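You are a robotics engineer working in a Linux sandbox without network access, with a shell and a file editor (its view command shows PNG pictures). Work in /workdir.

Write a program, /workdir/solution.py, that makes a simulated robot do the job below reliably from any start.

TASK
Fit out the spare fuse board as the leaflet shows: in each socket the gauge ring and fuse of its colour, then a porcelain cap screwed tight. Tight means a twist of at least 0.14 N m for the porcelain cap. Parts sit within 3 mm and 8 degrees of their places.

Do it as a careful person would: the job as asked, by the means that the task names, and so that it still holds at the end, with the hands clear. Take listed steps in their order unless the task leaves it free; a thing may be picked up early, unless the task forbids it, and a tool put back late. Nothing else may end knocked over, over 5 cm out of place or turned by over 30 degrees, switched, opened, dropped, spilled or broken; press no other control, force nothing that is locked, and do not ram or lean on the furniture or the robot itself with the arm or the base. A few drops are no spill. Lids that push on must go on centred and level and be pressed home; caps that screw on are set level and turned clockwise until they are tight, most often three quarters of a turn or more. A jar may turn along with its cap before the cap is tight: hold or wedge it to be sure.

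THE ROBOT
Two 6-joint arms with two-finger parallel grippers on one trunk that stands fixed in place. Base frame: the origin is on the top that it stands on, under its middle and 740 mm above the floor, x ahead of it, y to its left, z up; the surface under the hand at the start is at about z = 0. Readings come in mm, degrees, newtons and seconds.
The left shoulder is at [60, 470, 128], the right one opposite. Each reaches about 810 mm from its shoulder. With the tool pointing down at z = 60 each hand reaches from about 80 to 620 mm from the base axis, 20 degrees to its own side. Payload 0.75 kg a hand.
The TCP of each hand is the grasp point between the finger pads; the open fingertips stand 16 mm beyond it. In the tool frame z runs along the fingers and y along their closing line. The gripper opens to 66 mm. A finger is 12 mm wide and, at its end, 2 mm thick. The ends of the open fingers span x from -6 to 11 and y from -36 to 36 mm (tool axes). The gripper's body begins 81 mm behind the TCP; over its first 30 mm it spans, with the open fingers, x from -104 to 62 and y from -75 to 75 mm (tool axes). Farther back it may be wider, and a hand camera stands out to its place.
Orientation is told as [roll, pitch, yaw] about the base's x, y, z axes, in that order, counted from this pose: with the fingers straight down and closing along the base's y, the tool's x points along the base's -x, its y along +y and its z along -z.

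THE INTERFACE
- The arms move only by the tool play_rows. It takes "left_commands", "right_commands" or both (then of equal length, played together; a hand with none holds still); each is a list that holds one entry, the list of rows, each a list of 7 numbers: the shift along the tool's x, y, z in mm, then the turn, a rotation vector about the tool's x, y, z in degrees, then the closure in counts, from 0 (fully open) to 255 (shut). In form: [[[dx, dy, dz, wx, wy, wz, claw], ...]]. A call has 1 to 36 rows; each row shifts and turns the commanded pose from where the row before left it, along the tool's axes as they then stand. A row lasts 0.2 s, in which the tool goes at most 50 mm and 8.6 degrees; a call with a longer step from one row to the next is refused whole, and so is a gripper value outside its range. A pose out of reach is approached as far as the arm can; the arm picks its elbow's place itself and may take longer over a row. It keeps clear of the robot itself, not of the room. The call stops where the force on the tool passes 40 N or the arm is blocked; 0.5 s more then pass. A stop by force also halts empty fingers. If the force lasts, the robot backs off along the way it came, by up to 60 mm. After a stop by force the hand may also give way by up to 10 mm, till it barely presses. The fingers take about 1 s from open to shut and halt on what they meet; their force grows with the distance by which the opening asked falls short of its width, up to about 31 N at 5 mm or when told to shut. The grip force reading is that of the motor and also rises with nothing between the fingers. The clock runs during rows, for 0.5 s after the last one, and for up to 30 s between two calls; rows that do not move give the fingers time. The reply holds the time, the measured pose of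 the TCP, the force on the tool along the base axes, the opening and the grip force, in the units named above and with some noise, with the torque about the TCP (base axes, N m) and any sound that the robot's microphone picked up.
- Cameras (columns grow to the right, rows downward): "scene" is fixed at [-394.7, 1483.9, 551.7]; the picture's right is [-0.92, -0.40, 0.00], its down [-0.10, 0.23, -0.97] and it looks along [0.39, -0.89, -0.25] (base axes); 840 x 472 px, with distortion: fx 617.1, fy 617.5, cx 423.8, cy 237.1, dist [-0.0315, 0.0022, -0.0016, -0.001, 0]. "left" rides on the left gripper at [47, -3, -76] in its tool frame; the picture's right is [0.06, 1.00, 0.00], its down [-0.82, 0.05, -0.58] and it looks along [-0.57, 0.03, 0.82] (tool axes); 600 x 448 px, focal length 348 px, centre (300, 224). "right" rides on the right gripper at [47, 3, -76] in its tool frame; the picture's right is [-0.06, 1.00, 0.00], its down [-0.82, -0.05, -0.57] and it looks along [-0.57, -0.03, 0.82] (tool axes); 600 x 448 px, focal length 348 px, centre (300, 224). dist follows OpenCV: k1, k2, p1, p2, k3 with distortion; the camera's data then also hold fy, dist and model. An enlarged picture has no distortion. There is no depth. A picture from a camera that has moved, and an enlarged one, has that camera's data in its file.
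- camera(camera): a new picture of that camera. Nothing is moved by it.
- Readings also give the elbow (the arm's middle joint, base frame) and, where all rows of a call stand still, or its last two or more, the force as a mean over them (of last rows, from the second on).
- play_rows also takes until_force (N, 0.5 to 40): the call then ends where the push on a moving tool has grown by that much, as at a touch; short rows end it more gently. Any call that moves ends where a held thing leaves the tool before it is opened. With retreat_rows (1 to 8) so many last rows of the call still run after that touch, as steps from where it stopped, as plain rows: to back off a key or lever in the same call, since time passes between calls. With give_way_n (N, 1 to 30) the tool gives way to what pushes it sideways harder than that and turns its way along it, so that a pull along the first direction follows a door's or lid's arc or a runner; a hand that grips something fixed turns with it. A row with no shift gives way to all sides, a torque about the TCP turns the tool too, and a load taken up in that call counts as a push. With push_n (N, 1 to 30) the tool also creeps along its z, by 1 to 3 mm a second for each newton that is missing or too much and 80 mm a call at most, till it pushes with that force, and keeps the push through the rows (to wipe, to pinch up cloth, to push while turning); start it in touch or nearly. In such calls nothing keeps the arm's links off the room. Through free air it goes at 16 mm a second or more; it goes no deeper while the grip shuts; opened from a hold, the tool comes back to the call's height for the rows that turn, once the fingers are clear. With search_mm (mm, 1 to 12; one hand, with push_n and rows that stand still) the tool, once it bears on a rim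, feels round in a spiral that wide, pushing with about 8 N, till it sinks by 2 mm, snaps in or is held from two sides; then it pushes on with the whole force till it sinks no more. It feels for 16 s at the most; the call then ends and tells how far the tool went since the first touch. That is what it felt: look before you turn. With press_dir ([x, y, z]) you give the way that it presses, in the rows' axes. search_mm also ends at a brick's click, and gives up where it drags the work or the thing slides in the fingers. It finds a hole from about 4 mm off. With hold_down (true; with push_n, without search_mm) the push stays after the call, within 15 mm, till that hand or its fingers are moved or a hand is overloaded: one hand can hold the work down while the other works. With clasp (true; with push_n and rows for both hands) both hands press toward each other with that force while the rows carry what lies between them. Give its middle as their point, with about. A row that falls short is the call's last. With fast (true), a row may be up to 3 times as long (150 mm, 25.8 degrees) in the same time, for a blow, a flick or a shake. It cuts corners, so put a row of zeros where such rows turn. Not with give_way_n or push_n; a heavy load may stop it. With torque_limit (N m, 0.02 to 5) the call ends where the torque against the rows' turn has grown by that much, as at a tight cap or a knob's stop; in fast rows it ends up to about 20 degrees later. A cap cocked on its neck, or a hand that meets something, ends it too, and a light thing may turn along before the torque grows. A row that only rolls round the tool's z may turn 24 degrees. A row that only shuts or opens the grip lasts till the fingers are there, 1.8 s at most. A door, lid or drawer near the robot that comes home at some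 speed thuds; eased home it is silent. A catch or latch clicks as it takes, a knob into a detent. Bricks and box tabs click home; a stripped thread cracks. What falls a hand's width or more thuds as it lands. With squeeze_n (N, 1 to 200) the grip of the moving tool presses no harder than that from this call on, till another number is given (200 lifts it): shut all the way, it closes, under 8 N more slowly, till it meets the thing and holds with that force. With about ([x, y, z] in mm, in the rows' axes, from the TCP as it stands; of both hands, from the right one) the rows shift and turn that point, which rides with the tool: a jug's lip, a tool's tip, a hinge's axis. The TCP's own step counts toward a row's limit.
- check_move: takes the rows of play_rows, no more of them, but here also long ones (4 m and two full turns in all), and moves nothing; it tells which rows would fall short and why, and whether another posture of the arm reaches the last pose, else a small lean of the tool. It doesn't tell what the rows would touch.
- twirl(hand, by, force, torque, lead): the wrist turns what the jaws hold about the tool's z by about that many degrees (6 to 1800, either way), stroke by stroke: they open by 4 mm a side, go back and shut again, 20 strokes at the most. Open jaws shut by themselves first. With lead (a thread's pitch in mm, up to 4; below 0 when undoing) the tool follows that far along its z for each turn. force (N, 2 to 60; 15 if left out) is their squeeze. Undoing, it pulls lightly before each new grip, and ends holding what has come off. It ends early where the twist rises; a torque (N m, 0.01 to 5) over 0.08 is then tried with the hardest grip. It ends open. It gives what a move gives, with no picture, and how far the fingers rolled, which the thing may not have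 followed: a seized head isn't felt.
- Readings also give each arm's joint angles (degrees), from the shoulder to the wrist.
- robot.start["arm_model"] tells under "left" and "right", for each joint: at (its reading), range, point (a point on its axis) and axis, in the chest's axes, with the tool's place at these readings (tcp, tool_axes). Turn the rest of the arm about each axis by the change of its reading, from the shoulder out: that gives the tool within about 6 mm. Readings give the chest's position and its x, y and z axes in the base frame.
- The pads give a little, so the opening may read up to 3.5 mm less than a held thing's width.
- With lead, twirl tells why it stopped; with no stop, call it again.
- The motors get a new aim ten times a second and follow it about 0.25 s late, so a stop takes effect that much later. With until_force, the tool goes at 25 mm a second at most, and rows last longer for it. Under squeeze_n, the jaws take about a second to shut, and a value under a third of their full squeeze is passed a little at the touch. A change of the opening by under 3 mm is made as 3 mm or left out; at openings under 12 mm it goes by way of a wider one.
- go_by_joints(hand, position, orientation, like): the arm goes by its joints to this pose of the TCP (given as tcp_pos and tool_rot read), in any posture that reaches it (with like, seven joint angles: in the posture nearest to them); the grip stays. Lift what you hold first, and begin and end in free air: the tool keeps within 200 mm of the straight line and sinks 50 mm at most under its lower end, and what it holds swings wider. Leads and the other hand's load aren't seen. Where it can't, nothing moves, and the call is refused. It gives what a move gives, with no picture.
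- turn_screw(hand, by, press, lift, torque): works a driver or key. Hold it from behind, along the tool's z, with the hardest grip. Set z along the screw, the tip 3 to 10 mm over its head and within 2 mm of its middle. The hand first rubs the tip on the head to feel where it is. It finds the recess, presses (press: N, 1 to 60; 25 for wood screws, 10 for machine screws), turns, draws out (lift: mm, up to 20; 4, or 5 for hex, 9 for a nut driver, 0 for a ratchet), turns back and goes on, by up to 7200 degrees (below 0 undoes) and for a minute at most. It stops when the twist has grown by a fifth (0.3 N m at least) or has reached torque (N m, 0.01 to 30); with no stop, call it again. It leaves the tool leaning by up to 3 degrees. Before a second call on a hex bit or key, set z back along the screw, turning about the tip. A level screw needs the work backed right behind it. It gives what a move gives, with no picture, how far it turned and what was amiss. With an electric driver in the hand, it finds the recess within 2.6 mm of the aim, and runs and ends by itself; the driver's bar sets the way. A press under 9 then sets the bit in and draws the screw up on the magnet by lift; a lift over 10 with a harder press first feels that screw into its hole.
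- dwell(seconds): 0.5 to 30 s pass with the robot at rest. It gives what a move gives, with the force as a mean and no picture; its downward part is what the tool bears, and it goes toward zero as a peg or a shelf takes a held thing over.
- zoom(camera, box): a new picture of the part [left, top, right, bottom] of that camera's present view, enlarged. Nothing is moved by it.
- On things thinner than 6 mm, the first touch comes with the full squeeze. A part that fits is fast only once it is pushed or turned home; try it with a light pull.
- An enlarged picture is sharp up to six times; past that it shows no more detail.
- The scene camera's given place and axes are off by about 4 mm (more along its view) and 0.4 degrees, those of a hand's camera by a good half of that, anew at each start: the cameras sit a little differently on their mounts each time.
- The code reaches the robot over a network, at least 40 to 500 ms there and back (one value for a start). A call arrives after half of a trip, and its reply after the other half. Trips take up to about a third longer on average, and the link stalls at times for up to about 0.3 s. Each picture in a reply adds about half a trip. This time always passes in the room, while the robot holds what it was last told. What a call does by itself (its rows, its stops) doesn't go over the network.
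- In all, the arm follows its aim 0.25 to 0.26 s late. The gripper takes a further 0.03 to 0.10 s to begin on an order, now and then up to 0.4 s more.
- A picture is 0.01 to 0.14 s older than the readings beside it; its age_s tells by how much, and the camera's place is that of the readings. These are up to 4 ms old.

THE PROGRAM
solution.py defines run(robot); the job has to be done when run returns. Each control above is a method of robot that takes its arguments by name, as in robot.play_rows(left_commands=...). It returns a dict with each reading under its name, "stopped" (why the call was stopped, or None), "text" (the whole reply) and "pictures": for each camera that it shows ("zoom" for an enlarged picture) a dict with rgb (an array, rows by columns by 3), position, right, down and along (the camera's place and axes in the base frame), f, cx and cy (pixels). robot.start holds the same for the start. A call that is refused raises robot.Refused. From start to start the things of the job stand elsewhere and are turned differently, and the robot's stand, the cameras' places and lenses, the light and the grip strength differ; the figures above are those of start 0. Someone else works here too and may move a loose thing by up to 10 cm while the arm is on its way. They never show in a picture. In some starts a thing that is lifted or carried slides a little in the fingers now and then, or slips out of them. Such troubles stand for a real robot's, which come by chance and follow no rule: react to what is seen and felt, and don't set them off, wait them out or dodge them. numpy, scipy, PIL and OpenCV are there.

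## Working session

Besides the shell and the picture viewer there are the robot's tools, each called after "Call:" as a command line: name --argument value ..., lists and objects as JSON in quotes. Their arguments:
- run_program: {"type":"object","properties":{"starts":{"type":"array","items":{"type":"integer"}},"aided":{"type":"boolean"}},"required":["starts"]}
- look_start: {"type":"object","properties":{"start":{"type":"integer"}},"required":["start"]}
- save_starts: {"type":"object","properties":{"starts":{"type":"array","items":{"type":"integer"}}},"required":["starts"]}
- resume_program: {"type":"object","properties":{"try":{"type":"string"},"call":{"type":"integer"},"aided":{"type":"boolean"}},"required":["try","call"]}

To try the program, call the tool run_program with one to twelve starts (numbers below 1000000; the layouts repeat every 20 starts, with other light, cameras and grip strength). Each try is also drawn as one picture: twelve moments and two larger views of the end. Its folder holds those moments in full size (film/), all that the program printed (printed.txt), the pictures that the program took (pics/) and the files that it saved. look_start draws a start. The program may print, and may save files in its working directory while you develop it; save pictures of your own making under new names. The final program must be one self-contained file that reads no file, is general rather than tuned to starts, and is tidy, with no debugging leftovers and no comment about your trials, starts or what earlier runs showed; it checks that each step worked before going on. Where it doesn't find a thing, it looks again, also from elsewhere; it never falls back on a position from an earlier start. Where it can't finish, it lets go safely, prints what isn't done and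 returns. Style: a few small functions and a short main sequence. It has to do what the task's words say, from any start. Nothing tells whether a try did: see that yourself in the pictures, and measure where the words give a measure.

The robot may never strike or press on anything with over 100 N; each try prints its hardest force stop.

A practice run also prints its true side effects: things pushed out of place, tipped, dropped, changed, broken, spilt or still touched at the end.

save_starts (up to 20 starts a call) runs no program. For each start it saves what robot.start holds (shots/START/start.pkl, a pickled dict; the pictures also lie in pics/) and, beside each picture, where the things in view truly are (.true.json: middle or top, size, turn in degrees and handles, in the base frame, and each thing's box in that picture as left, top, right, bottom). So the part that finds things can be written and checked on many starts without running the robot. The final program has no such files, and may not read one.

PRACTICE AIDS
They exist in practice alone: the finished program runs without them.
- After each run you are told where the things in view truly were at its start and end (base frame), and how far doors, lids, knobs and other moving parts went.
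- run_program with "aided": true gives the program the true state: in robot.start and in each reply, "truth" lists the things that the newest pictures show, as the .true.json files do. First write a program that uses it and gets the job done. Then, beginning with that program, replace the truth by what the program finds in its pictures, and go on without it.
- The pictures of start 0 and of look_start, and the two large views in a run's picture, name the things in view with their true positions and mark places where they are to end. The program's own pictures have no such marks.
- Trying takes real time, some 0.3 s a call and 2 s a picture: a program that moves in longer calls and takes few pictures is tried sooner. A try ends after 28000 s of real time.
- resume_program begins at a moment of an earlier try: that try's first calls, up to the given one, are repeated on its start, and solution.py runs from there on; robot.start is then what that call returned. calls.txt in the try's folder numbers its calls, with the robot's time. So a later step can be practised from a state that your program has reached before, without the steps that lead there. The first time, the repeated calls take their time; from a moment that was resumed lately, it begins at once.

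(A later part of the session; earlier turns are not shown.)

```bash
cd /workdir/dev; cat v1.py v2.py
```

```text
"""Fit out the spare fuse board: in each socket its gauge ring, its fuse and a cap screwed tight.

Things are found by laying their outlines on the edges in the hand cameras' pictures.
Lengths are in mm, angles in degrees, and poses are 4 x 4 matrices in the base frame.
"""
from copy import deepcopy
from functools import partial
from operator import itemgetter

import cv2
import numpy as np
from scipy.optimize import least_squares
from scipy.spatial.transform import Rotation

inv, norm, first = np.linalg.inv, np.linalg.norm, itemgetter(0)
UP = np.array([0.0, 0.0, 1.0])

PITCH, SOCKET_TOP, LABEL_TOP = 62.0, 54.0, 24.6
COLOURS = ("green", "red", "grey", "blue", "yellow")  # the leaflet's order, from the left
HUES = {"green": (132, 45), "red": (358, 16), "blue": (217, 25), "yellow": (46, 15)}
BRASS = (37, 20)
STANCES = [(0, 0), (0, 180)] + [(yaw, 90) for yaw in range(0, 360, 15)]  # yaw and tilt of a part at rest

DOWN = np.diag([-1.0, 1.0, -1.0])
JOINTS = [0, 1, 3, 4, 5, 6]
TIP, WIDE, REACH = 16.1, 66.0, 594.0  # fingertips past the TCP, full opening, shoulder to wrist at full stretch
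TIPS = np.array([2.4, 0, TIP])
FINGER = np.array([(13.1, 15.8, TIP - 30), (7.4, 1.6, TIP), (7.4, 0, TIP), (-2.6, 0, TIP), (-14.9, 3.4, TIP - 34)])
CLEAR = 112.0  # height of the fingertips on their way


class Mishap(Exception):
    """A step went wrong; it is tried again till the same has happened so many times."""

    def __init__(self, text, times=4):
        super().__init__(text)
        self.times = times


# Geometry

def turn(vector):
    return Rotation.from_rotvec(vector, degrees=True).as_matrix()


def angles(matrix):
    return Rotation.from_matrix(matrix).as_rotvec(degrees=True)


def pose(place=(0, 0, 0), axes=np.eye(3)):
    out = np.eye(4)
    out[:3, :3], out[:3, 3] = axes, place
    return out


def apply(frame, points):
    return np.asarray(points) @ frame[:3, :3].T + frame[:3, 3]


def unit(vectors):
    return vectors / (np.linalg.norm(vectors, axis=-1, keepdims=True) + 1e-9)


def heading(x, y):
    return np.degrees(np.arctan2(y, x))


def wrapped(angle):
    return (angle + 180) % 360 - 180


def upright(frame):
    return frame[2, 2] > 0.7


def inverted(frame):
    return frame[2, 2] < -0.7


# Seeing

class View:
    """A picture with its camera's pose, the run of its edges, and the part of it that nothing hides."""

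    def __init__(self, picture):
        self.rgb = cv2.GaussianBlur(picture["rgb"].astype(np.float32), (0, 0), 0.8)
        self.f, self.centre = picture["f"], np.float32([picture["cx"], picture["cy"]]) - 0.5
        self.frame = pose(picture["position"], turn(angles(np.c_[picture["right"], picture["down"], picture["along"]])))
        self.free = np.zeros(self.rgb.shape[:2], np.float32)
        self.free[3:-3, 3:-3] = 1
        slope = cv2.Sobel(np.sqrt(self.rgb), -1, 1, 0) + 1j * cv2.Sobel(np.sqrt(self.rgb), -1, 0, 1)
        grain = (slope ** 2).sum(2) / ((np.abs(slope) ** 2).sum(2) + 8) * self.free
        self.grain = cv2.GaussianBlur(np.float32(np.dstack([grain.real, grain.imag])), (0, 0), 0.7)

    def pixels(self, points):
        return points[..., :2] / np.maximum(points[..., 2:], 1) * self.f + self.centre

    def sample(self, image, pixels):
        pixels = pixels.astype(np.float32)
        return cv2.remap(image, pixels[..., 0], pixels[..., 1], cv2.INTER_LINEAR)

    def sees(self, pixels):
        return self.sample(self.free, pixels[None])[0] > 0.99

    def hide(self, polygon):
        polygon = [np.clip(polygon, -9999, 9999).round().astype(np.int32)]
        for image in (self.free, self.grain):
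            cv2.fillPoly(image, polygon, 0)
            cv2.polylines(image, polygon, True, 0, 8)


def square(reach, step):
    """A level grid of points round the origin."""
    count = int(reach / step + 0.5)
    return np.mgrid[-count:count + 1, -count:count + 1, 0:1].reshape(3, -1).T * step


def slide(view, outline, guess, reach, plane=np.eye(3)):
    """Shift a pose in a plane to where its outline runs along the most edges; gives that share and the pose."""
    seen = inv(view.frame) @ guess
    points, tangents, _ = outline(inv(seen)[:3, 3])
    if len(points) < 8:
        return 0.0, guess
    way = (unit(view.pixels(apply(seen, points + 0.1 * tangents)) - view.pixels(apply(seen, points))) @ [1, 1j]) ** 2
    shifts = square(reach, 2 * norm(apply(seen, points), axis=1).min() / view.f) @ plane.T
    grain = view.sample(view.grain, view.pixels(np.float32(apply(seen, points)) + np.float32(shifts @ view.frame[:3, :3])[:, None]))
    score = grain.reshape(len(shifts), -1) @ np.float32(np.c_[way.real, way.imag]).ravel() / -len(points)
    return score.max(), pose(shifts[score.argmax()]) @ guess


def likeliest(view, outline, guesses, reach, plane=np.eye(3)):
    """The guesses, each slid to its best place, the best first."""
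    return [at for _, at in sorted((slide(view, outline, guess, reach, plane) for guess in guesses), key=first, reverse=True)]


def find_edges(view, pixels, normals, signs, reach):
    """Offset along each normal to the best edge near by, and that edge's strength."""
    steps = np.arange(-reach - 1.5, reach + 1.6, 0.5)
    strip = view.sample(view.rgb, pixels[:, None] + normals[:, None] * steps[:, None])
    fall = (strip[:, :-4] - strip[:, 4:]) / 2
    white = strip.min(2)
    strength = np.where(signs[:, None] == 0, norm(fall, axis=2), signs[:, None] * (white[:, :-4] - white[:, 4:]) / 2)
    before, middle, after = strength[:, :-2], strength[:, 1:-1], strength[:, 2:]
    peaks = np.where((middle >= before) & (middle > after), np.maximum(middle, 0), 0)
    best = np.arange(len(pixels)), (np.sqrt(peaks) * np.exp(-0.5 * (steps[3:-3] / reach) ** 2)).argmax(1)
    shift = 0.25 * (before[best] - after[best]) / np.minimum(before[best] - 2 * middle[best] + after[best], -1e-3)
    return steps[3:-3][best[1]] + np.clip(shift, -0.25, 0.25), peaks[best]


def fit(view, outline, guess, slack, reaches, faint=6):
    """The pose near a guess that lays an outline on the picture's edges; and which edges agree."""
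    seen, spread = inv(view.frame) @ guess, 0.0
    for reach in reaches:
        points, tangents, signs = outline(inv(seen)[:3, 3])
        keep = view.sees(view.pixels(apply(seen, points)))
        if keep.sum() < 12:
            return guess, np.zeros(1, bool)
        points, tangents, signs = points[keep], tangents[keep], signs[keep]
        pixels = view.pixels(apply(seen, points))
        normals = unit(view.pixels(apply(seen, points + 0.1 * tangents)) - pixels)[:, ::-1] * [-1, 1]
        offsets, strength = find_edges(view, pixels, normals, signs, reach)
        found = pixels + normals * offsets[:, None]
        for _ in range(5):
            at = apply(seen, points)
            miss = ((found - view.pixels(at)) * normals).sum(1) - spread * signs
            pull = np.c_[normals, -(normals * at[:, :2]).sum(1) / at[:, 2]] * view.f / at[:, 2:] @ seen[:3, :3]
            slope = np.c_[pull, np.radians(np.cross(points, pull)), signs]
            weight = np.clip(strength / faint - 0.5, 0, 1) / (1 + (miss / (0.4 * reach)) ** 2) ** 2
            away = inv(view.frame @ seen) @ guess
            stiff = (0.5 * reach / np.r_[slack, 0.1 * reach ** -0.5]) ** 2
            step = np.linalg.solve(slope.T * weight @ slope + np.diag(stiff),
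                                   slope.T @ (weight * miss) + stiff * np.r_[away[:3, 3], angles(away[:3, :3]), -spread])
            seen, spread = seen @ pose(step[:3], turn(step[3:6])), spread + step[6]
        hits = (strength > faint) & (np.abs(miss) < 0.5 * reach)
    view.dbg = (pixels, found, hits, miss); trace(view)  #D
    return view.frame @ seen, hits


def segment(start, end, count):
    """Points and tangents of a straight edge."""
    return np.c_[start + np.linspace(0.15, 0.85, count)[:, None] * (end - start), np.tile(unit(end - start), (count, 1))]


def circle(radius, height, count=48):
    """Points, tangents and outward directions of a level circle."""
    around = np.arange(count) * 2 * np.pi / count
    out = np.c_[np.cos(around), np.sin(around), np.zeros(count)]
    return out * radius + height * UP, np.cross(UP, out), out


# The board

def socket_place(index, height=SOCKET_TOP):
    return np.array([0, (2 - index) * PITCH, height])


def board_outline(eye):
    """Edges of the label, its colour bars and the sockets; white lies left of each tangent."""
    edges = []

    def line(start, end, count, height=LABEL_TOP):
        edges.append(segment(np.r_[start, height], np.r_[end, height], count))

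    for index in range(5):
        centre = socket_place(index, 0)
        low, high = centre[1] - 27.4, centre[1] + 27.4
        line((-39.2, low), (-39.2, high), 12)
        line((-39.2, high), (-29.9, high), 5)
        line((-29.9, low), (-39.2, low), 5)
        line((-64.0, high), (-64.0, low), 8)
        corners = centre[:2] + 25.7 * np.array([(-1, -1), (1, -1), (1, 1), (-1, 1)])
        for side in range(4):
            line(corners[side - 1], corners[side], 5, 27.7)
        points, tangents, _ = circle(21.7, SOCKET_TOP, 32)
        edges.append(np.c_[points + centre, tangents])
        points, tangents, out = circle(13.2, SOCKET_TOP - 2, 24)
        sight = eye - centre - points
        edges.append(np.c_[points + centre, -tangents][(out * sight).sum(1) < 0.3 * sight[:, 2]])
    line((-64.0, -156), (-39.2, -156), 6)
    line((-39.2, 156), (-64.0, 156), 6)
    edges = np.vstack(edges)
    return edges[:, :3], edges[:, 3:], np.ones(len(edges))


def likeness(rgb, shade, pale=0.3):
    """How much each pixel has a shade (a hue and its spread), from 0 to 1."""
    hue, saturation, value = cv2.split(cv2.cvtColor(rgb, cv2.COLOR_RGB2HSV))
    near = np.clip(2 - 2 * np.abs(wrapped(hue - shade[0])) / shade[1], 0, 1)
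    return near * np.clip(2 * (saturation / pale - 1), 0, 1) * np.clip((value - 35) / 25, 0, 1)


def whiteness(rgb):
    return np.clip((rgb.min(2) - 110) / 60, 0, 1) * np.clip(10 * rgb.min(2) / (rgb.max(2) + 1) - 7.5, 0, 1)


class Board:
    """Where the board stands and which parts sit in it."""

    def __init__(self):
        self.frame, self.fitted = pose([380, 0, 0]), []

    def socket(self, index, height=SOCKET_TOP):
        return apply(self.frame, socket_place(index, height))

    def free_spot(self, y):
        return np.array([min(220 - abs(y) / 4, self.frame[0, 3] - 145), y, 0])

    def is_clear_of(self, place):
        """Whether a place is off the board and the leaflet behind it."""
        x, y, _ = apply(inv(self.frame), place)
        return x < -60 or abs(y) > 160 + max(0, x - 60) / 2

    def spot(self, view):
        """Find the board from afar by its row of colour bars on white; gives its pose as seen, or None."""
        best = (0.12, None)
        for yaw in range(-30, 31, 3):
            places = apply(self.frame @ pose(axes=turn(yaw * UP)), square(300, 2)).reshape(301, 301, 3)
            pixels = view.pixels(apply(inv(view.frame), places + LABEL_TOP * UP))
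            rgb = view.sample(view.rgb, pixels) * view.sample(view.free, pixels)[..., None]
            white, score = cv2.blur(whiteness(rgb), (31, 11)), 0
            for colour, shade in HUES.items():
                like, shift = likeness(rgb, shade), (COLOURS.index(colour) - 2) * 31
                bar = np.maximum(cv2.blur(like, (27, 5)) - cv2.blur(like, (35, 17)), 0)
                score += np.roll(bar, (17, shift), (0, 1)) * np.minimum(0.5 + np.roll(white, (26, shift), (0, 1)), 0.8)
            if score.max() > best[0]:
                best = score.max(), pose(places.reshape(-1, 3)[score.argmax()], self.frame[:3, :3] @ turn(yaw * UP))
        return None if best[1] is None else self.refine(view, best[1], [20, 20, 20, 5, 5, 5], 120, 2)

    def sight(self, view, index):
        """Find the board in a close picture of one socket; gives its pose as seen."""
        place = socket_place(index)
        guesses = [self.frame @ pose(place, turn(yaw * UP)) @ pose(-place) for yaw in (-4, -2, 0, 2, 4)]
        at = self.refine(view, likeliest(view, board_outline, guesses, 12)[0], [4, 4, 4, 0.5, 0.5, 2], 40, index)
        if at is None:
            raise Mishap("the board is not where it was")
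        return at

    def refine(self, view, rough, slack, fewest, index):
        for part in self.fitted:
            part.hide(view, rough @ pose(socket_place(part.index, part.seat)), SOCKET_TOP - part.seat)
        at, hits = fit(view, board_outline, rough, slack, (12, 8, 6, 4, 3, 2, 2))
        P = pose(socket_place(index)); d = inv(self.frame @ P) @ at @ P; say("board", hits.sum(), F(hits.mean(), 2), "d", F(d[:3, 3]), "r", F(angles(d[:3, :3])))  #D
        if hits.sum() < fewest or hits.mean() < 0.52:
            return None
        self.frame = pose(apply(at, socket_place(index)), turn(angles(at[:3, :3]) * UP)) @ pose(-socket_place(index))
        return at
def trace(view): pass  #D
def say(*a): pass  #D
def keep(**a): pass  #D
def F(v,p=1): return ' '.join(f'{x:.{p}f}' for x in np.ravel(v))  #D


# The arms

def tool_at(tips, yaw, lean=0.0):
    """Tool pose with the fingertips at a point, the camera facing along yaw and the fingers leaning that way."""
    return pose(tips, turn(yaw * UP) @ turn([0, -lean, 0]) @ DOWN) @ pose(-TIPS)


def raised(frame, height):
    return pose(height * UP) @ frame


class Arm:
    """One arm: its kinematics, the errors of its readings, and moves that allow for friction."""

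    def __init__(self, robot, side, board):
        self.robot, self.side, self.sign, self.board = robot, side, 1 if side == "left" else -1, board
        model, chest = robot.start["arm_model"][side], np.array(robot.start["chest position"])
        self.zero, self.axes = np.array(model["at"])[JOINTS], unit(np.array(model["axis"])[JOINTS])
        self.pivots = np.array(model["point"])[JOINTS] + chest
        self.rest = pose(model["tcp"] + chest, turn(angles(np.transpose(model["tool_axes"]))))
        self.limits = np.array(model["range"])[JOINTS].T
        self.q, self.opening, self.held, self.dropped, self.other = self.zero, WIDE, None, False, None
        self.offset, self.lag = np.zeros(6), np.zeros(6)
        self.note(robot.start)
        self.command = self.forward(self.q)
        view = View(robot.start["pictures"][side])
        fingers = fit(view, partial(finger_outline, self.width), self.command, [3, 3, 3, 0.1, 0.1, 0.1], (20, 14, 10, 6, 4, 3, 2, 1.5))[0]
        self.told_mount, self.mount = inv(self.command) @ view.frame, inv(fingers) @ view.frame
        self.wrist = apply(inv(self.rest), self.pivots[4])

    def chain(self, q):
        frames = [np.eye(4)]
        for swing, pivot in zip(turn(self.axes * (q - self.zero)[:, None]), self.pivots):
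            frames.append(frames[-1] @ pose(pivot - swing @ pivot, swing))
        return frames

    def forward(self, q):
        return self.chain(q)[-1] @ self.rest

    def jacobian(self, q):
        frames = self.chain(q)
        axes = np.array([frame[:3, :3] @ axis for frame, axis in zip(frames, self.axes)])
        levers = (frames[-1] @ self.rest)[:3, 3] - [apply(frame, pivot) for frame, pivot in zip(frames, self.pivots)]
        return np.c_[np.radians(np.cross(axes, levers)), axes].T

    def joints(self, goal, q):
        for _ in range(40):
            now = self.forward(q)
            error = np.r_[goal[:3, 3] - now[:3, 3], angles(goal[:3, :3] @ now[:3, :3].T)]
            if np.abs(error).max() < 0.005:
                break
            step = np.linalg.lstsq(self.jacobian(q), error, rcond=1e-3)[0]
            q = q + step * min(1, 15 / (np.abs(step).max() + 1e-9))
            q[2] = max(q[2], 18)
        return q

    @property
    def tool(self):
        return self.forward(self.q + self.offset)

    def bearing(self, point):
        return heading(*(point - self.pivots[1])[:2])

    def distance(self, point):
        return norm((point - self.pivots[1])[:2])

    def roll(self, goal):
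        """How far the wrist is wound in a pose."""
        return wrapped(heading(goal[1, 1], -goal[0, 1]) - self.bearing(goal[:3, 3]))

    def stretch(self, goal):
        return norm(apply(goal, self.wrist) - self.pivots[1])

    def lean_for(self, tips):
        """The least lean with which the fingertips get to a point."""
        return next((lean for lean in range(60) if self.stretch(tool_at(tips, self.bearing(tips), lean)) < REACH - 6), 60)

    def within_reach(self, goal):
        """The pose, leaned about the fingertips where it lies too far from the arm's base or too near it."""
        tips = apply(goal, TIPS)
        room = (145 if abs(self.roll(goal)) < 12 else 190) * (tips[2] < 100)
        swing = turn(turn(self.bearing(tips) * UP) @ [0, 0.5 if self.distance(tips) < 300 else -0.5, 0])
        for _ in range(80):
            if self.stretch(goal) < REACH and self.distance(apply(goal, -60 * UP)) > room:
                return goal
            goal = pose(tips - swing @ tips, swing) @ goal
        raise Mishap("a place is out of reach")

    def note(self, reply):
        axes = Rotation.from_euler("xyz", reply[self.side + "_tool_rot"], degrees=True).as_matrix() @ DOWN
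        self.q = self.joints(pose(reply[self.side + "_tcp_pos"], axes), np.array(reply[self.side + "_joint angles"])[JOINTS])
        self.width, self.twist = reply[self.side + "_grip_width"], -axes[:, 2] @ reply[self.side + "_torque"]
        return reply

    def play(self, poses, **options):
        for start in range(0, len(poses), 36):
            batch = poses[start:start + 36]
            steps = [inv(last) @ goal for last, goal in zip([self.command, *batch], batch)]
            rows = [[*step[:3, 3].tolist(), *angles(step[:3, :3]).tolist(), 255 * (1 - self.opening / WIDE)] for step in steps]
            reply = self.note(self.robot.play_rows(**{self.side + "_commands": [rows]}, **options))
            short = "out of reach" in reply["text"]
            self.command = self.forward(self.q) if reply["stopped"] or short else batch[-1]
            if reply["stopped"] or short:
                break
        if self.held is not None and (self.width < 15 or "left the tool" in reply["text"]):
            self.held, self.dropped = None, True
            raise Mishap("it slipped out of the fingers", 10)
        if short or reply["stopped"] and "torque" not in reply["stopped"]:
            raise Mishap("the arm stopped short")
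        return reply

    def move(self, *goals, speed=30.0, ease=True, **options):
        """Go through true tool poses in straight lines, leading each joint by its friction."""
        q, last, poses = self.q, self.command, []
        for goal in map(self.within_reach, goals):
            aim = self.joints(goal, q + self.offset) - self.offset
            if (aim < self.limits[0] + 1).any() or (aim > self.limits[1] - 1).any():
                raise Mishap("a joint would pass its limit")
            sag = 0.0033 * self.distance(goal[:3, 3])
            lead = np.where(aim > q, [0.1, 0.1, 0.4, 0.1, 0.2, 0.2], [-0.1, 0.1 - sag, -0.2, -0.1, -0.2, -0.2])
            self.lag, q = np.where(np.abs(aim - q) > [0.03, 0.1, 0.1, 0.1, 0.1, 0.3], lead, self.lag), aim
            end = self.forward(aim + self.lag)
            shift, swing = end[:3, 3] - last[:3, 3], angles(end[:3, :3] @ last[:3, :3].T)
            rows = max(norm(shift) / speed, norm(swing) / 8)
            shares = np.linspace(0, 1, int(1.5 * rows + 1 if ease else rows) + 2)[1:]
            for share in shares ** 2 * (3 - 2 * shares) if ease else shares:
                poses.append(pose(last[:3, 3] + share * shift, turn(share * swing) @ last[:3, :3]))
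            last = end
        reply = self.play(poses, **options)
        if ease and not reply["stopped"]:
            self.command = self.forward(0.3 * q + 0.7 * self.q + self.lag)
        return reply

    def descend(self, point, place, guided=0.0):
        """Ease a point of the tool down to a place, steering it but for the last, guided stretch; gives the height left."""
        pressed, limit = -4.0, max(5, (self.distance(place) / 170) ** 2)
        for count in range(30):
            miss, left = (place - apply(self.tool, point)) * [1, 1, 0], apply(self.tool, point)[2] - place[2]
            if left < 0.6 or pressed > limit:
                break
            if left < guided:
                miss, step = 0 * miss, min(left + 1, 3.5)
            else:
                step = np.clip((left - guided) / 2, 2, 12) * (norm(miss) < 0.6 + 0.2 * (left - guided) or count > 10)
            fine, wrist = np.clip(miss, -1, 1), apply(self.command, self.wrist)
            swing = turn(0.16 * np.cross(fine, UP))
            self.play([pose(wrist - swing @ wrist + 0.9 * (miss - fine) - step * UP, swing) @ self.command])
            pressed = max(0, pressed + step - 2 * max(0, left + place[2] - apply(self.tool, point)[2]))
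            keep(err=apply(self.tool, point) - place, pressed=pressed)  #D
        say("descend", count, F(apply(self.tool, point) - place), F(pressed))  #D
        if pressed > 2:
            self.play([raised(self.command, pressed)])
        return left

    def grip(self, opening, **options):
        self.opening = opening
        self.play([self.command] * 2, **options)

    def look(self, box=None):
        """A picture taken once the arm has come to rest."""
        for _ in range(4):
            if box is None:
                view = View(self.robot.camera(camera=self.side)["pictures"][self.side])
            else:
                view = View(self.robot.zoom(camera=self.side, box=box)["pictures"]["zoom"])
            before, self.q = self.tool, self.joints(view.frame @ inv(self.told_mount), self.q)
            if norm((self.tool - before)[:3, 3]) < 0.7:
                break
            say("moving", F(norm((self.tool - before)[:3, 3])))  #D
        view.frame = self.tool @ self.mount
        keep(tool=self.tool, mount=self.mount, width=self.width, board=self.board.frame, held=self.held, q=self.q, offset=self.offset)  #D
        hide_fingers(view, self.mount, self.width)
        return view
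```

```bash
cd /workdir/dev; cat v3.py
```

```text
def finger(width, side):
    """Corners of a finger's silhouette in the tool frame."""
    return (FINGER + [0, width / 2, 0]) * [1, side, 1]


def finger_outline(width, eye):
    edges = np.vstack([segment(start, end, count) * np.repeat([1, side], 3) for side in (-1, 1)
                       for start, end, count in zip(finger(width, side), finger(width, side)[1:], (12, 3, 12, 12))])
    return edges[:, :3], edges[:, 3:], -np.ones(len(edges))


def hide_fingers(view, mount, width):
    for side in (-1, 1):
        corners = finger(width, side)
        corners = np.vstack([corners[0] + [0, side * 200, 0], corners, 2.1 * corners[-1] - 1.1 * corners[-2]])
        corners = np.vstack([corners, corners[-1] + [0, side * 200, 0]])
        view.hide(view.pixels(apply(inv(mount), corners)))


# The parts

class Part:
    """A ring, fuse or cap for one socket, as a turned shape that stands on the origin of its frame."""

    def __init__(self, kind, index):
        self.kind, self.index, pin = kind, index, 3 + index
        # Tubes: inner and outer radius, bottom, top; the first is the one to grip.
        # Rims: radius, height, and where white lies (1 above, -1 below, 0 unknown).
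        if kind == "ring":
            self.tubes = [(pin + 1.95, 12.5, 0, 14), (pin + 0.4, pin + 2, 0, 12.5)]
            rims = [(12.5, 14, 0), (pin + 1.95, 14, 0), (pin + 0.4, 12.5, 0), (12.5, 0, 0)]
            self.height, self.grip, self.seat, self.lean = 14, 7, 28, 12
        elif kind == "fuse":
            self.tubes = [(0, 10.6, 14, 43), (0, pin, 0, 14), (0, 6, 43, 48.8)]
            rims = [(4.5, 49, 0), (6, 48.8, 0), (10.7, 40, 1), (10.7, 21.5, -1), (10.6, 14, 0)]
            self.height, self.grip, self.seat, self.lean = 49, 28, 28, 25
        else:
            self.tubes = [(0, 16.9, 12, 34), (0, 12.8, 0, 12), (6.33, 16.25, 34, 38)]
            rims = [(16.25, 38, 0), (6.33, 38, 0), (4.33, 36, -1), (16.9, 12, 0), (12.8, 12, 1), (12.8, 0, 0), (11.2, 0, 0)]
            self.height, self.grip, self.seat, self.lean = 38, 15, 44, 0
        self.radius, self.middle = self.tubes[0][1], np.mean(self.tubes[0][2:]) * UP
        self.place = np.array([330, -340 if kind == "cap" else 340, 0])  # where the search for it begins
        self.misses, self.inserted = 0, False
        rims = [(*circle(radius, height, 48 if radius > 9 else 24)[:2], sign) for radius, height, sign in rims]
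        self.rims = np.vstack([np.c_[points, tangents, np.full(len(points), sign)] for points, tangents, sign in rims])

    def __str__(self):
        return f"{self.kind} for the {COLOURS[self.index]} socket"

    def can_lie(self, at):
        """A ring is the same at both ends, so it is never upside down."""
        return self.kind != "ring" or not inverted(at)

    def fills(self, width):
        return abs(width + 1 - 2 * self.radius) < 3

    def resting(self, place, yaw=0, tilt=0):
        """Its pose at rest on a place: upright (tilt 0), on its side (90) or upside down (180)."""
        height = {0: self.middle[2], 90: self.radius, 180: self.height - self.middle[2]}[abs(tilt)]
        return self.posed(place + height * UP, yaw, tilt)

    def posed(self, middle, yaw, tilt):
        return pose(middle, turn(yaw * UP) @ turn([0, tilt, 0])) @ pose(-self.middle)

    def outline(self, eye, screens=()):
        """The rims and flanks that show from a point, past the part itself and other tubes round it."""
        edges = [self.rims]
        for _, radius, bottom, top in self.tubes:
            for side in (-1, 1):
                around = np.arctan2(eye[1], eye[0]) + side * np.arccos(min(1, radius / (norm(eye[:2]) + 1e-6)))
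                edges += [[radius * np.cos(around), radius * np.sin(around), z, *UP, 0] for z in np.arange(bottom + 2, top - 1, 2)]
        edges = np.vstack(edges)
        rays = edges[:, None, :3] + unit(eye - edges[:, None, :3]) * 1.4 ** np.arange(-2, 12)[:, None]
        across, along = norm(rays[..., :2], axis=2), rays[..., 2]
        hidden = sum((across > inner) & (across < outer - 0.05) & (along > bottom) & (along < top)
                     for inner, outer, bottom, top in [*self.tubes, *screens]).any(1)
        return edges[~hidden, :3], edges[~hidden, 3:6], edges[~hidden, 6]

    def hide(self, view, at, lowest=0):
        """Blank out of a picture what stands of the part above a height."""
        if lowest < self.height:
            points = np.vstack([circle(radius + 0.5, max(height, lowest), 16)[0] for _, radius, *ends in self.tubes for height in ends])
            view.hide(cv2.convexHull(np.float32(view.pixels(apply(inv(view.frame) @ at, points))))[:, 0])

    def looks_right(self, view, at):
        """Whether the paint, and the hole or dot in the top, are this part's."""
        def colours(radius, height, facing=-1.0):
            points, _, out = circle(radius, height, 24)
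            return view.sample(view.rgb, view.pixels(apply(seen, points[out[:, :2] @ unit(eye[:2]) >= facing]))[None])

        seen = inv(view.frame) @ at
        eye = inv(seen)[:3, 3]
        top, top_shows = colours(3 if self.kind == "fuse" else self.radius - 2.2, self.height), unit(eye - self.height * UP)[2] > 0.4
        hole = np.median(colours(1.5, self.height - 1).max(2)) / (np.median(top.max(2)) + 1)
        if top_shows and (hole < 0.8 if self.kind == "fuse" else hole > 0.6):
            return False
        if self.kind == "cap":
            return top_shows or likeness(200 * colours(12.4, 2, 0.5) / (colours(16.9, 20, 0.5) + 1), BRASS, 0.25).mean() > 0.3
        if self.kind == "fuse":
            paints = [(200 * colours(10.6, 30, 0.7) / (colours(10.6, 18, 0.7) + 1), 0.22),
                      (200 * top / (np.float32(np.percentile(colours(8.5, 43), 70, axis=1)) + 1), 0.11)]
        else:
            paints = [(colours(self.radius, 9, 0.7), 0.35), (top, 0.22)]
        shares = {colour: max(likeness(paint, HUES[colour], pale).mean() for paint, pale in paints[:1 + top_shows]) for colour in HUES}
        colour = max(shares, key=shares.get) if max(shares.values()) > 0.3 else "grey"
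        return colour == COLOURS[self.index]


def matches(view, outline, guesses, reach, doubt=0.0):
    """Poses near the guesses in which an outline fits, the surest first; doubt tells against tumbled ones."""
    fits = []
    for at in likeliest(view, outline, guesses, reach)[:40]:
        tilt, size = 0.5 if upright(at) else 5, max(1, 250 / norm((at - view.frame)[:3, 3]))
        at, hits = fit(view, outline, at, [2 * size] * 3 + [tilt, tilt, 0.01], (3 * size, 2 * size, 3, 2, 2))
        sureness = hits.mean() + slide(view, outline, at, 0)[0] - doubt * (not upright(at))
        if sureness > 0.9 and hits.sum() > 45:
            fits.append((sureness, at))
    view.su = {at.tobytes(): s for s, at in fits}  #D
    return [at for _, at in sorted(fits, key=first, reverse=True)]


def spot_part(view, part, guesses, reach, doubt=0.0):
    """Separate poses near the guesses in which the picture shows this part, the surest first."""
    found = []
    for at in matches(view, part.outline, filter(part.can_lie, guesses), reach, doubt):
        apart = all(norm(apply(at, part.middle) - apply(other, part.middle)) > 1.8 * part.radius for other in found)
        if apart and part.looks_right(view, at):
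            say("spot", F(apply(at, part.middle)), "tilt", F(np.degrees(np.arccos(at[2, 2].clip(-1, 1))), 0), F(view.su[at.tobytes()], 2))  #D
            found.append(at)
    return found
```

```bash
cd /workdir/dev; cat v4.py
```

```text
# The job

def travel(arm, goal):
    """Up, across and down to a pose, with the other arm out of the way."""
    if abs(goal[1, 3]) < 300 and abs(arm.other.tool[1, 3]) < 300:
        park(arm.other)
    if norm((goal - arm.tool)[:2, 3]) < 35 and norm(angles((inv(arm.tool) @ goal)[:3, :3])) < 45:
        return arm.move(goal, speed=15)
    way, overs, yaws = [], [], []
    for end in (arm.tool, goal):
        tips = apply(end, TIPS)
        overs.append(np.r_[tips[:2], max(tips[2], CLEAR)])
        yaws.append(arm.bearing(tips) + arm.roll(end))
        way.append(pose(overs[-1] - tips) @ end if end[2, 2] < -0.85 else tool_at(overs[-1], yaws[-1]))
    if abs(yaws[1] - yaws[0]) > 150:
        way.insert(1, tool_at(np.mean(overs, 0), np.mean(yaws)))
    return arm.move(*way, goal, speed=30 if arm.held is None else 18)


def look_from(arm, tips, yaw=0.0, lean=0.0):
    travel(arm, tool_at(tips, yaw, lean))
    return arm.look()


def park(arm):
    travel(arm, tool_at(np.array([250, 340 * arm.sign, 190]), 0))


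def find_board(arm):
    """Look from one place after another till the board shows; gives its pose as seen."""
    for x, y in ((-50, 90), (-120, 90), (20, 120), (-50, 0), (-120, 200)):
        at = arm.board.spot(look_from(arm, apply(arm.board.frame, [x, y * arm.sign, 200]), 0, -5))
        if at is not None:
            return at
    raise Mishap("the board is not in sight")


def reconcile(arms, sights):
    """Set the joints' errors and the board's pose so that all sights of it agree; gives the worst misfit."""
    def misfit(values):
        board.frame = pose([*values[:2], 0], turn(values[2] * UP))
        arms[0].offset, arms[1].offset = np.reshape(values[3:], (2, 6))
        errors = [inv(board.frame) @ arm.forward(q + arm.offset) @ seen for arm, q, seen in sights]
        return np.concatenate([values[3:] / 2] + [np.r_[error[:3, 3], 3 * angles(error[:3, :3])] for error in errors])

    board = arms[0].board
    return np.abs(misfit(least_squares(misfit, np.r_[board.frame[:2, 3], np.zeros(13)], loss="soft_l1", f_scale=2).x)).max()


def calibrate(arms, attempt):
    """Learn the errors of the arms' readings, and the board's place, from several views of the board."""
    board, sights = arms[0].board, []
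    for arm in arms:
        at = find_board(arm)
        sights.append((arm, arm.q, inv(arm.tool) @ at))
        for x, y, z, yaw, lean in ((-60, 60, 140, 0, 0), (-170, 60, 150, 0, 15), (-130, 200, 170, -45, 10)):
            reconcile(arms, sights)
            at = board.spot(look_from(arm, apply(board.frame, [x, y * arm.sign, z + 8 * attempt]), yaw * arm.sign, lean))
            if at is not None:
                sights.append((arm, arm.q, inv(arm.tool) @ at))
    say("cal", len(sights), F(reconcile(arms, sights)), F(arms[0].offset), "|", F(arms[1].offset))  #D
    if reconcile(arms, sights) > 7 + 2 * attempt or len(sights) < 7 - attempt:
        reconcile(arms, sights[-1:])
        raise Mishap("the views of it disagree")


def grip_yaw(arm, part, at):
    """Along a lying part; else clear of the leaflet, and another way after each miss."""
    bearing = arm.bearing(at[:3, 3])
    if not upright(at) and not inverted(at):
        return bearing + np.clip(wrapped(heading(*at[:2, 2]) - bearing), -165, 165)
    return bearing * (at[0, 3] < arm.board.frame[0, 3]) + 55 * arm.sign * (part.misses % 3) * (arm.distance(at[:3, 3]) > 200)


def tipping_yaw(arm, place):
    """The way in which the hand can lean far to and fro without straightening its wrist."""
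    return arm.bearing(place) - 40 * arm.sign


def inspect(arm, part, at):
    """Bring the hand over a part; gives its pose as seen from there, or None."""
    middle = apply(at, part.middle)
    view = look_from(arm, middle + (part.height / 2 + 45) * UP, grip_yaw(arm, part, at))
    guesses = [at]
    if not upright(at):
        guesses += [part.resting(np.r_[middle[:2], 3], *stance) for stance in STANCES]
        guesses += [part.posed(np.r_[middle[:2], part.radius + 5], yaw, tilt) for yaw in range(0, 360, 15) for tilt in (70, 110, 160)]
    return next(iter(spot_part(view, part, guesses, 16, 0.2 if part.kind == "cap" else 0.3)), None)


def find(arms, part, tumbled):
    """Search the table, from where the part was last; gives the arm that is now over it, and its pose."""
    for arm in sorted(arms, key=lambda arm: -arm.sign * part.place[1]):
        lookouts = [part.place[:2] - [50, 0]] + [np.array([x, y * arm.sign]) for x in range(60, 500, 95) for y in (320, 140, 520)]
        for tips in [np.r_[each, 210] for each in sorted(lookouts, key=lambda each: norm(each - lookouts[0]))]:
            if not 140 < arm.distance(tips) < 540:
                continue
            view = look_from(arm, tips)
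            places = [place for place in square(200, 40) + [tips[0] + 160, tips[1], 5]
                      if place[0] < tips[0] + 210 and 90 < arm.distance(place) < 620 and arm.board.is_clear_of(place)]
            guesses = [part.resting(place, *stance) for place in places for stance in STANCES[:None if tumbled else 1]]
            found = spot_part(view, part, guesses, 20)
            for at in sorted(found, key=lambda at: norm(at[:3, 3] - part.place) if part.kind == "cap" else not upright(at)):
                at = inspect(arm, part, at)
                if at is not None:
                    return arm, at
                part.misses += 1
    raise Mishap("it is not in sight", 3)


def pin_down(arm, part, at):
    """The exact pose of a part that is just ahead of the fingers or between them."""
    found = matches(arm.look(), part.outline, [at], 7)
    if not found:
        raise Mishap("it is not where it was")
    return found[0]


def grasp(arm, part, at, lean=0):
    """Close in on the part, take a last look and shut the fingers on it."""
    part.place, yaw = apply(at, part.middle), grip_yaw(arm, part, at) if lean >= 0 else tipping_yaw(arm, at[:3, 3])
    part.misses += 1
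    arm.opening = 2 * part.radius + 16
    travel(arm, tool_at(part.place + part.middle + 8 * UP, yaw, lean))
    at = pin_down(arm, part, at)
    middle = apply(at, part.middle)
    if arm.descend(TIPS, apply(at, part.grip * UP) if upright(at) else middle - 5 * UP) > 0.4 * part.radius + 1:
        raise Mishap("the fingers do not get round it")
    held = inv(arm.tool) @ part.posed(middle, yaw, heading(at[2, 2], at[:3, 2] @ turn(yaw * UP)[:, 0]))
    held[1, 3] = 0
    arm.grip(0, squeeze_n=200)
    say("gripped", F(arm.width), F(held[:3, 3]))  #D
    if not part.fills(arm.width):
        raise Mishap("it is not in the grip")
    arm.held, part.misses = held, 0


def carry(arm, part, at):
    """Bring the held part to a pose and see how it lies in the fingers; gives the picture, or None if that is unclear."""
    travel(arm, at @ inv(arm.held))
    view = arm.look()
    guesses = [arm.tool @ arm.held @ part.posed(part.middle, 0, tilt) for tilt in (0, -8, 8)]
    guesses = [guesses[0], *likeliest(view, part.outline, guesses, 13, arm.tool[:3, [0, 2, 1]])]
    fits = [fit(view, part.outline, guess, [2, 0.5, 2, 0.5, 3, 0.01], (10, 6, 4, 3, 2, 2)) for guess in guesses]
    at, hits = next(each for each in fits if each[1].sum() >= 0.92 * max(hits.sum() for _, hits in fits))
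    d = inv(arm.tool @ arm.held) @ at; say("held", F(arm.width), hits.sum(), F(hits.mean(), 2), "d", F(d[:3, 3]), "r", F(angles(d[:3, :3])), [int(h.sum()) for _, h in fits])  #D
    if hits.sum() < 30 or hits.mean() < 0.55:
        return None
    arm.held = inv(arm.tool) @ at
    part.hide(view, at)
    return view


def let_go(arm, part):
    arm.held = None
    arm.grip(2 * part.radius + 16)
    arm.move(raised(arm.tool, part.height - part.grip + 12), speed=10)
    arm.opening = WIDE


def set_down(arm, part, place, lean=0):
    """Put the held part on the table, in the resting pose that comes nearest with this lean; gives that pose."""
    axis = (tool_at(place, 0, lean) @ arm.held)[:3, 2]
    at = part.resting(place, tipping_yaw(arm, place), 90 * round(heading(axis[2], axis[0]) / 90))
    carry(arm, part, raised(at, 16))
    part.place = place
    arm.descend(arm.held[:3, 3], at[:3, 3] - 2 * UP, 6)
    let_go(arm, part)
    return at


def revisit(arm, part, at):
    at = inspect(arm, part, at)
    if at is None:
        raise Mishap("it did not stay as it was put")
    return at


def stand_up(arm, part, at):
    """Lay a tumbled part ready on a free spot, and tip it there by quarter turns till it stands."""
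    spot = arm.board.free_spot(60 * arm.sign)
    for _ in range(5):
        if upright(at):
            return at
        in_line = inverted(at) or abs(wrapped(heading(*at[:2, 2]) - tipping_yaw(arm, spot))) < 12
        ready = in_line and norm((apply(at, part.middle) - spot)[:2]) < 25
        say("stand_up", F(at[2, 2]), ready)  #D
        grasp(arm, part, at, -40 * ready)
        at = revisit(arm, part, set_down(arm, part, spot, 50 * ready))
    raise Mishap("it will not stand")


def lean_at_socket(arm, part):
    return arm.lean_for(arm.board.socket(part.index, CLEAR))


def fetch(arms, part, tumbled):
    """Get the part, upright, into a hand that reaches its socket; gives that arm."""
    arm, at = find(arms, part, tumbled)
    at = stand_up(arm, part, at)
    lean = lean_at_socket(arm, part)
    taker = arm.other if lean > max(part.lean, lean_at_socket(arm.other, part)) else arm
    if taker is not arm or arm.distance(at[:3, 3]) < 145 + 1.5 * lean:
        grasp(arm, part, at)
        at = revisit(taker, part, set_down(arm, part, arm.board.free_spot(0)))
    grasp(taker, part, at, lean_at_socket(taker, part))
    return taker


def insert(arm, part):
    """Aim the held part at its socket by eye and lower it in; where it meets a rim, lift it and aim again."""
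    # Heights of the part's foot: for aiming, where it is first guided, where it is surely in, and where it is let go.
    over, mouth, inside, end = {"ring": (68, 54, 51, 48), "fuse": (62, 42, 36, 29), "cap": (88, 77, 57, 50)}[part.kind]
    for _ in range(4):
        place = arm.board.socket(part.index, over)
        view = carry(arm, part, pose(place, turn(arm.bearing(place) * (lean_at_socket(arm, part) > 0) * UP)))
        if view is None:
            raise Mishap("it lies badly in the fingers")
        arm.board.sight(view, part.index)
        lowest = max(end, SOCKET_TOP + 1 - apply(inv(arm.held), TIPS)[2])
        if lowest + arm.descend(arm.held[:3, 3], arm.board.socket(part.index, lowest), mouth - lowest) < inside:
            part.inserted, part.place = True, place
            return
    raise Mishap("it does not go in")


def screw(arm, part):
    """Turn the cap clockwise, stroke by stroke, till it resists; the board may creep, so each grip is seen anew."""
    held, arm.held = arm.held, None
    at = arm.tool @ held
    foot = at[:3, 3] - 2 * UP

    def turned(angle, sunk=0.0):
        return pose(foot - sunk * UP, turn((arm.bearing(foot) + angle) * UP)) @ inv(held)

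    def stroke(start, end, lead, **options):
        steps = np.linspace(start, end, int(abs(end - start) / 30) + 2)[1:]
        return arm.move(*[turned(angle, lead * (start - angle) / 360) for angle in steps], ease=False, **options)

    span = next((angle for angle in range(40, 150, 5) if max(arm.stretch(turned(side * angle)) for side in (-1, 1)) > REACH - 4), 150)
    start, total = arm.roll(arm.tool), 0
    while not stroke(start, -span, 3.6, torque_limit=0.2)["stopped"]:
        total, start = total + start + span, span
        say("stroke", F(total, 0), F((arm.tool @ held)[:3, 3] - foot))  #D
        arm.grip(46)
        held = inv(tool_at((SOCKET_TOP + 13 - foot[2]) * UP, 0))
        stroke(-span, span, 0)
        arm.grip(0, squeeze_n=24)
        if total > 1300 or not part.fills(arm.width):
            raise Mishap("the thread does not take")
        at = pin_down(arm, part, at)
        foot[:2] = apply(at, part.middle)[:2]
        held[:3, 3] = apply(inv(arm.tool), foot + UP)
        say("regrip", F(held[:3, 3]))  #D


def tighten(arm, part):
    """Wind the wrist on by small steps till the twist shows that the cap is tight."""
    twists = [0]
    while len(twists) < 12 and max(twists) < 0.36:
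        arm.play([arm.command @ pose(axes=turn(1.5 * UP))])
        twists.append(arm.twist)
    say("tight", 0, 0, F(twists, 2))  #D
    if max(twists) < 0.22:
        raise Mishap("it is not tight")
    print(f"{part}: tight at {max(twists):.2f} N m")


def view_seat(arm, part):
    """Look into the part's socket; gives the part's pose there, or None, and whether it is down on its seat."""
    seat, rim = pose(socket_place(part.index, part.seat)), SOCKET_TOP - part.seat
    outline, found = partial(part.outline, screens=[(11.5, 21.7, -30, rim - 1)]), None
    for ahead, yaw in ((-12 if part.kind == "cap" else 5, 0), (0, -30 * arm.sign)):
        view = look_from(arm, arm.board.socket(part.index, part.seat + max(part.height, rim) + 26) + [ahead, 0, 0], yaw)
        rest = deepcopy(view)
        part.hide(rest, arm.board.frame @ seat, rim)
        home = arm.board.sight(rest, part.index) @ seat
        share, at = max((slide(view, outline, raised(home, z), 3 if part.kind == "fuse" else 1.5) for z in range(-5, 20)), key=first)
        say("seat", F(share, 2), F((at - home)[2, 3]))  #D
        if share > (0.35 if part.kind == "ring" else 0.48):
            found = at
            if (at - home)[2, 3] < (3.5 if part.kind == "cap" else 6.5):
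                return at, True
    return found, False


def press_home(arm, part):
    top = arm.board.socket(part.index, part.seat + part.height)
    arm.grip(0)
    arm.descend(TIPS, top, 16)
    arm.move(raised(arm.tool, 25), speed=10)


def free_hands(arms, part):
    """Stand on the table what a hand still holds, and open and lift the hands."""
    for arm in arms:
        if arm.held is not None:
            set_down(arm, part, arm.board.free_spot(60 * arm.sign))
        elif arm.opening < WIDE:
            let_go(arm, part)


def fit_part(arms, part, attempt):
    """Put a part in its socket and see that it sits there; after a mishap, go on from what is then seen."""
    say("=====", part.kind, part.index, attempt)  #D
    arm = min(arms, key=lambda arm: arm.distance(arm.board.socket(part.index)))
    if attempt:
        free_hands(arms, part)
        find_board(arm)
    at, seated = view_seat(arm, part) if part.inserted else (None, False)
    if at is None:
        arm = fetch(arms, part, tumbled=attempt > 0 or arm.dropped or arm.other.dropped)
        insert(arm, part)
    elif part.kind == "cap":
        grasp(arm, part, at, lean_at_socket(arm, part))
    elif not seated:
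        press_home(arm, part)
    if part.kind == "cap":
        screw(arm, part)
        tighten(arm, part)
    let_go(arm, part)
    if not view_seat(arm, part)[1]:
        raise Mishap("it is not seated")
    keep(check=(part.kind, part.index))  #D
    arm.board.fitted.append(part)


def withdraw(arms, part, attempt):
    free_hands(arms, part)
    for arm in arms:
        park(arm)


def persist(robot, name, step, *arguments):
    """Try a step till it works or keeps failing in the same way; gives whether it worked."""
    mishaps = []
    while True:
        try:
            step(*arguments, len(mishaps))
            return True
        except (Mishap, robot.Refused) as mishap:
            say("MISHAP", name, mishap)  #D
            print(f"{name}: {mishap}")
            mishaps.append(str(mishap))
            if mishaps.count(str(mishap)) >= getattr(mishap, "times", 3) or len(mishaps) >= 16:
                return False


def run(robot):
    board = Board()
    arms = right, left = Arm(robot, "right", board), Arm(robot, "left", board)
    right.other, left.other = left, right
    parts = [Part(kind, index) for kind in ("ring", "fuse", "cap") for index in (0, 1, 4, 3, 2)]
    sockets = set(range(5)) if persist(robot, "board", calibrate, arms) else set()
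    for part in parts:
        if part.index in sockets and not persist(robot, part, fit_part, arms, part):
            sockets.remove(part.index)
            if not persist(robot, "hands", withdraw, arms, part):
                break
    persist(robot, "hands", withdraw, arms, part)
    missing = [str(part) for part in parts if part not in board.fitted]
    print("Not done: " + ", ".join(missing) if missing else "All rings, fuses and caps are fitted.")
```

```bash
cd /workdir; ls shots; ls runs/025_start11450 runs/025_start11450/pics | head -40; cat runs/025_start11450/printed.txt | head -30; cat dev/data.py; cat dev/spy.py
```

```text
0
1
10
11
12
13
14
15
16
17
18
19
2
3
4
5
6
7
8
9
runs/025_start11450:
calls.txt
film
film.png
pics
printed.txt
solution.py

runs/025_start11450/pics:
000_left.json
000_left.png
000_right.json
000_right.png
000_scene.json
000_scene.png
004_right.json
004_right.png
006_right.json
006_right.png
009_right.json
009_right.png
011_right.json
011_right.png
012_right.json
012_right.png
016_left.json
016_left.png
019_left.json
019_left.png
021_left.json
021_left.png
024_left.json
024_left.png
028_right.json
028_right.png
030_right.json
030_right.png
033_right.json
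033_right.png
035_right.json
board: the views of it disagree
ring for the green socket: it is not in the grip
ring for the green socket: it is not in the grip
ring for the green socket: it is not in the grip
ring for the green socket: it is not in the grip
ring for the red socket: it is not in the grip
ring for the red socket: it is not in the grip
ring for the red socket: it is not in the grip
ring for the red socket: it is not in the grip
ring for the yellow socket: it is not in the grip
ring for the yellow socket: it is not in the grip
ring for the yellow socket: it is not in the grip
ring for the yellow socket: it is not in the grip
ring for the blue socket: it is not in the grip
ring for the blue socket: it is not in the grip
ring for the blue socket: it is not in the grip
ring for the blue socket: it is not in the grip
ring for the grey socket: it is not in the grip
ring for the grey socket: it is not in the grip
ring for the grey socket: it is not in the grip
ring for the grey socket: it is not in the grip
Not done: ring for the green socket, ring for the red socket, ring for the yellow socket, ring for the blue socket, ring for the grey socket, fuse for the green socket, fuse for the red socket, fuse for the yellow socket, fuse for the blue socket, fuse for the grey socket, cap for the green socket, cap for the red socket, cap for the yellow socket, cap for the blue socket, cap for the grey socket
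import pickle,glob,json,numpy as np,sys
from PIL import Image
sys.path.insert(0,'/workdir/dev')
np.set_printoptions(precision=2,suppress=True,linewidth=200)
def F(v,p=1): return ' '.join(f'{x:.{p}f}' for x in np.ravel(v))
def load(run):
    d=glob.glob(f'/workdir/runs/{run}*')[0]
    L=pickle.load(open(glob.glob(d+'/**/log.pkl',recursive=True)[0],'rb'))
    fs=sorted([f for f in glob.glob(d+'/pics/*.png') if not f.split('/')[-1].startswith('000_')],key=lambda f:int(f.split('/')[-1].split('_')[0]))
    P=[x for x in L if x['kind'] in('pic','zoom')]
    if len(P)!=len(fs): print('count',len(P),len(fs))
    for x,f in zip(P,fs): x['file']=f
    return L
def pic(f):
    if isinstance(f,dict): f=f['file']
    c={k:(np.array(v) if isinstance(v,list) else v) for k,v in json.load(open(f[:-4]+'.json')).items()}
    c['rgb']=np.array(Image.open(f).convert('RGB')); return c
def view(d):
    import core
    v=core.View(pic(d)); v.frame=d['tool']@d['mount']; core.hide_fingers(v,d['mount'],d['width']); return v


import pickle, time
ARMS=[]; _init=Arm.__init__
def _i(s,*a): _init(s,*a); ARMS.append(s)
Arm.__init__=_i
class Spy:
    def __init__(s,robot): s.r=robot; s.start=robot.start; s.Refused=robot.Refused; s.log=[]; s.add('start',{},robot.start); s.t=time.time()
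    def add(s,name,kw,r):
        d={k:v for k,v in r.items() if k not in('pictures','left','right','scene','zoom')}
        d.update(kind={'camera':'pic','play_rows':'play'}.get(name,name),kw=kw,n=len(s.log),state={a.side:{k:((v.frame,len(v.fitted)) if k=='board' else v) for k,v in vars(a).items() if k in('command','lag','offset','mount','told_mount','board','opening','held')} for a in ARMS}); s.log.append(d)
    def __getattr__(s,name):
        def f(**kw):
            r=getattr(s.r,name)(**kw); s.add(name,kw,r); s.truth=r.get('truth'); return r
        return f
    def dump(s): pickle.dump(s.log,open('log.pkl','wb'))
_run=run
def run(robot):
    global SPY
    SPY=Spy(robot)
    try: _run(SPY)
    finally: SPY.dump()
def F(v,p=1): return ' '.join(f'{x:.{p}f}' for x in np.ravel(v))
def say(*a): SPY.log[-1].setdefault('said',[]).append(' '.join(str(x) for x in a))
def keep(**kw): SPY.log[-1].update(kw)
def trace(view): SPY.log[-1].setdefault('fits',[]).append((view.dbg[0].astype('f2'),view.dbg[2]))
```

Call:
save_starts --starts '[11450,17696,15614,18737]'

```text
shots/11450: start.pkl, pics/000_scene.true.json, pics/000_right.true.json, pics/000_left.true.json
shots/17696: start.pkl, pics/000_scene.true.json, pics/000_right.true.json, pics/000_left.true.json
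shots/15614: start.pkl, pics/000_scene.true.json, pics/000_right.true.json, pics/000_left.true.json
shots/18737: start.pkl, pics/000_scene.true.json, pics/000_right.true.json, pics/000_left.true.json
```

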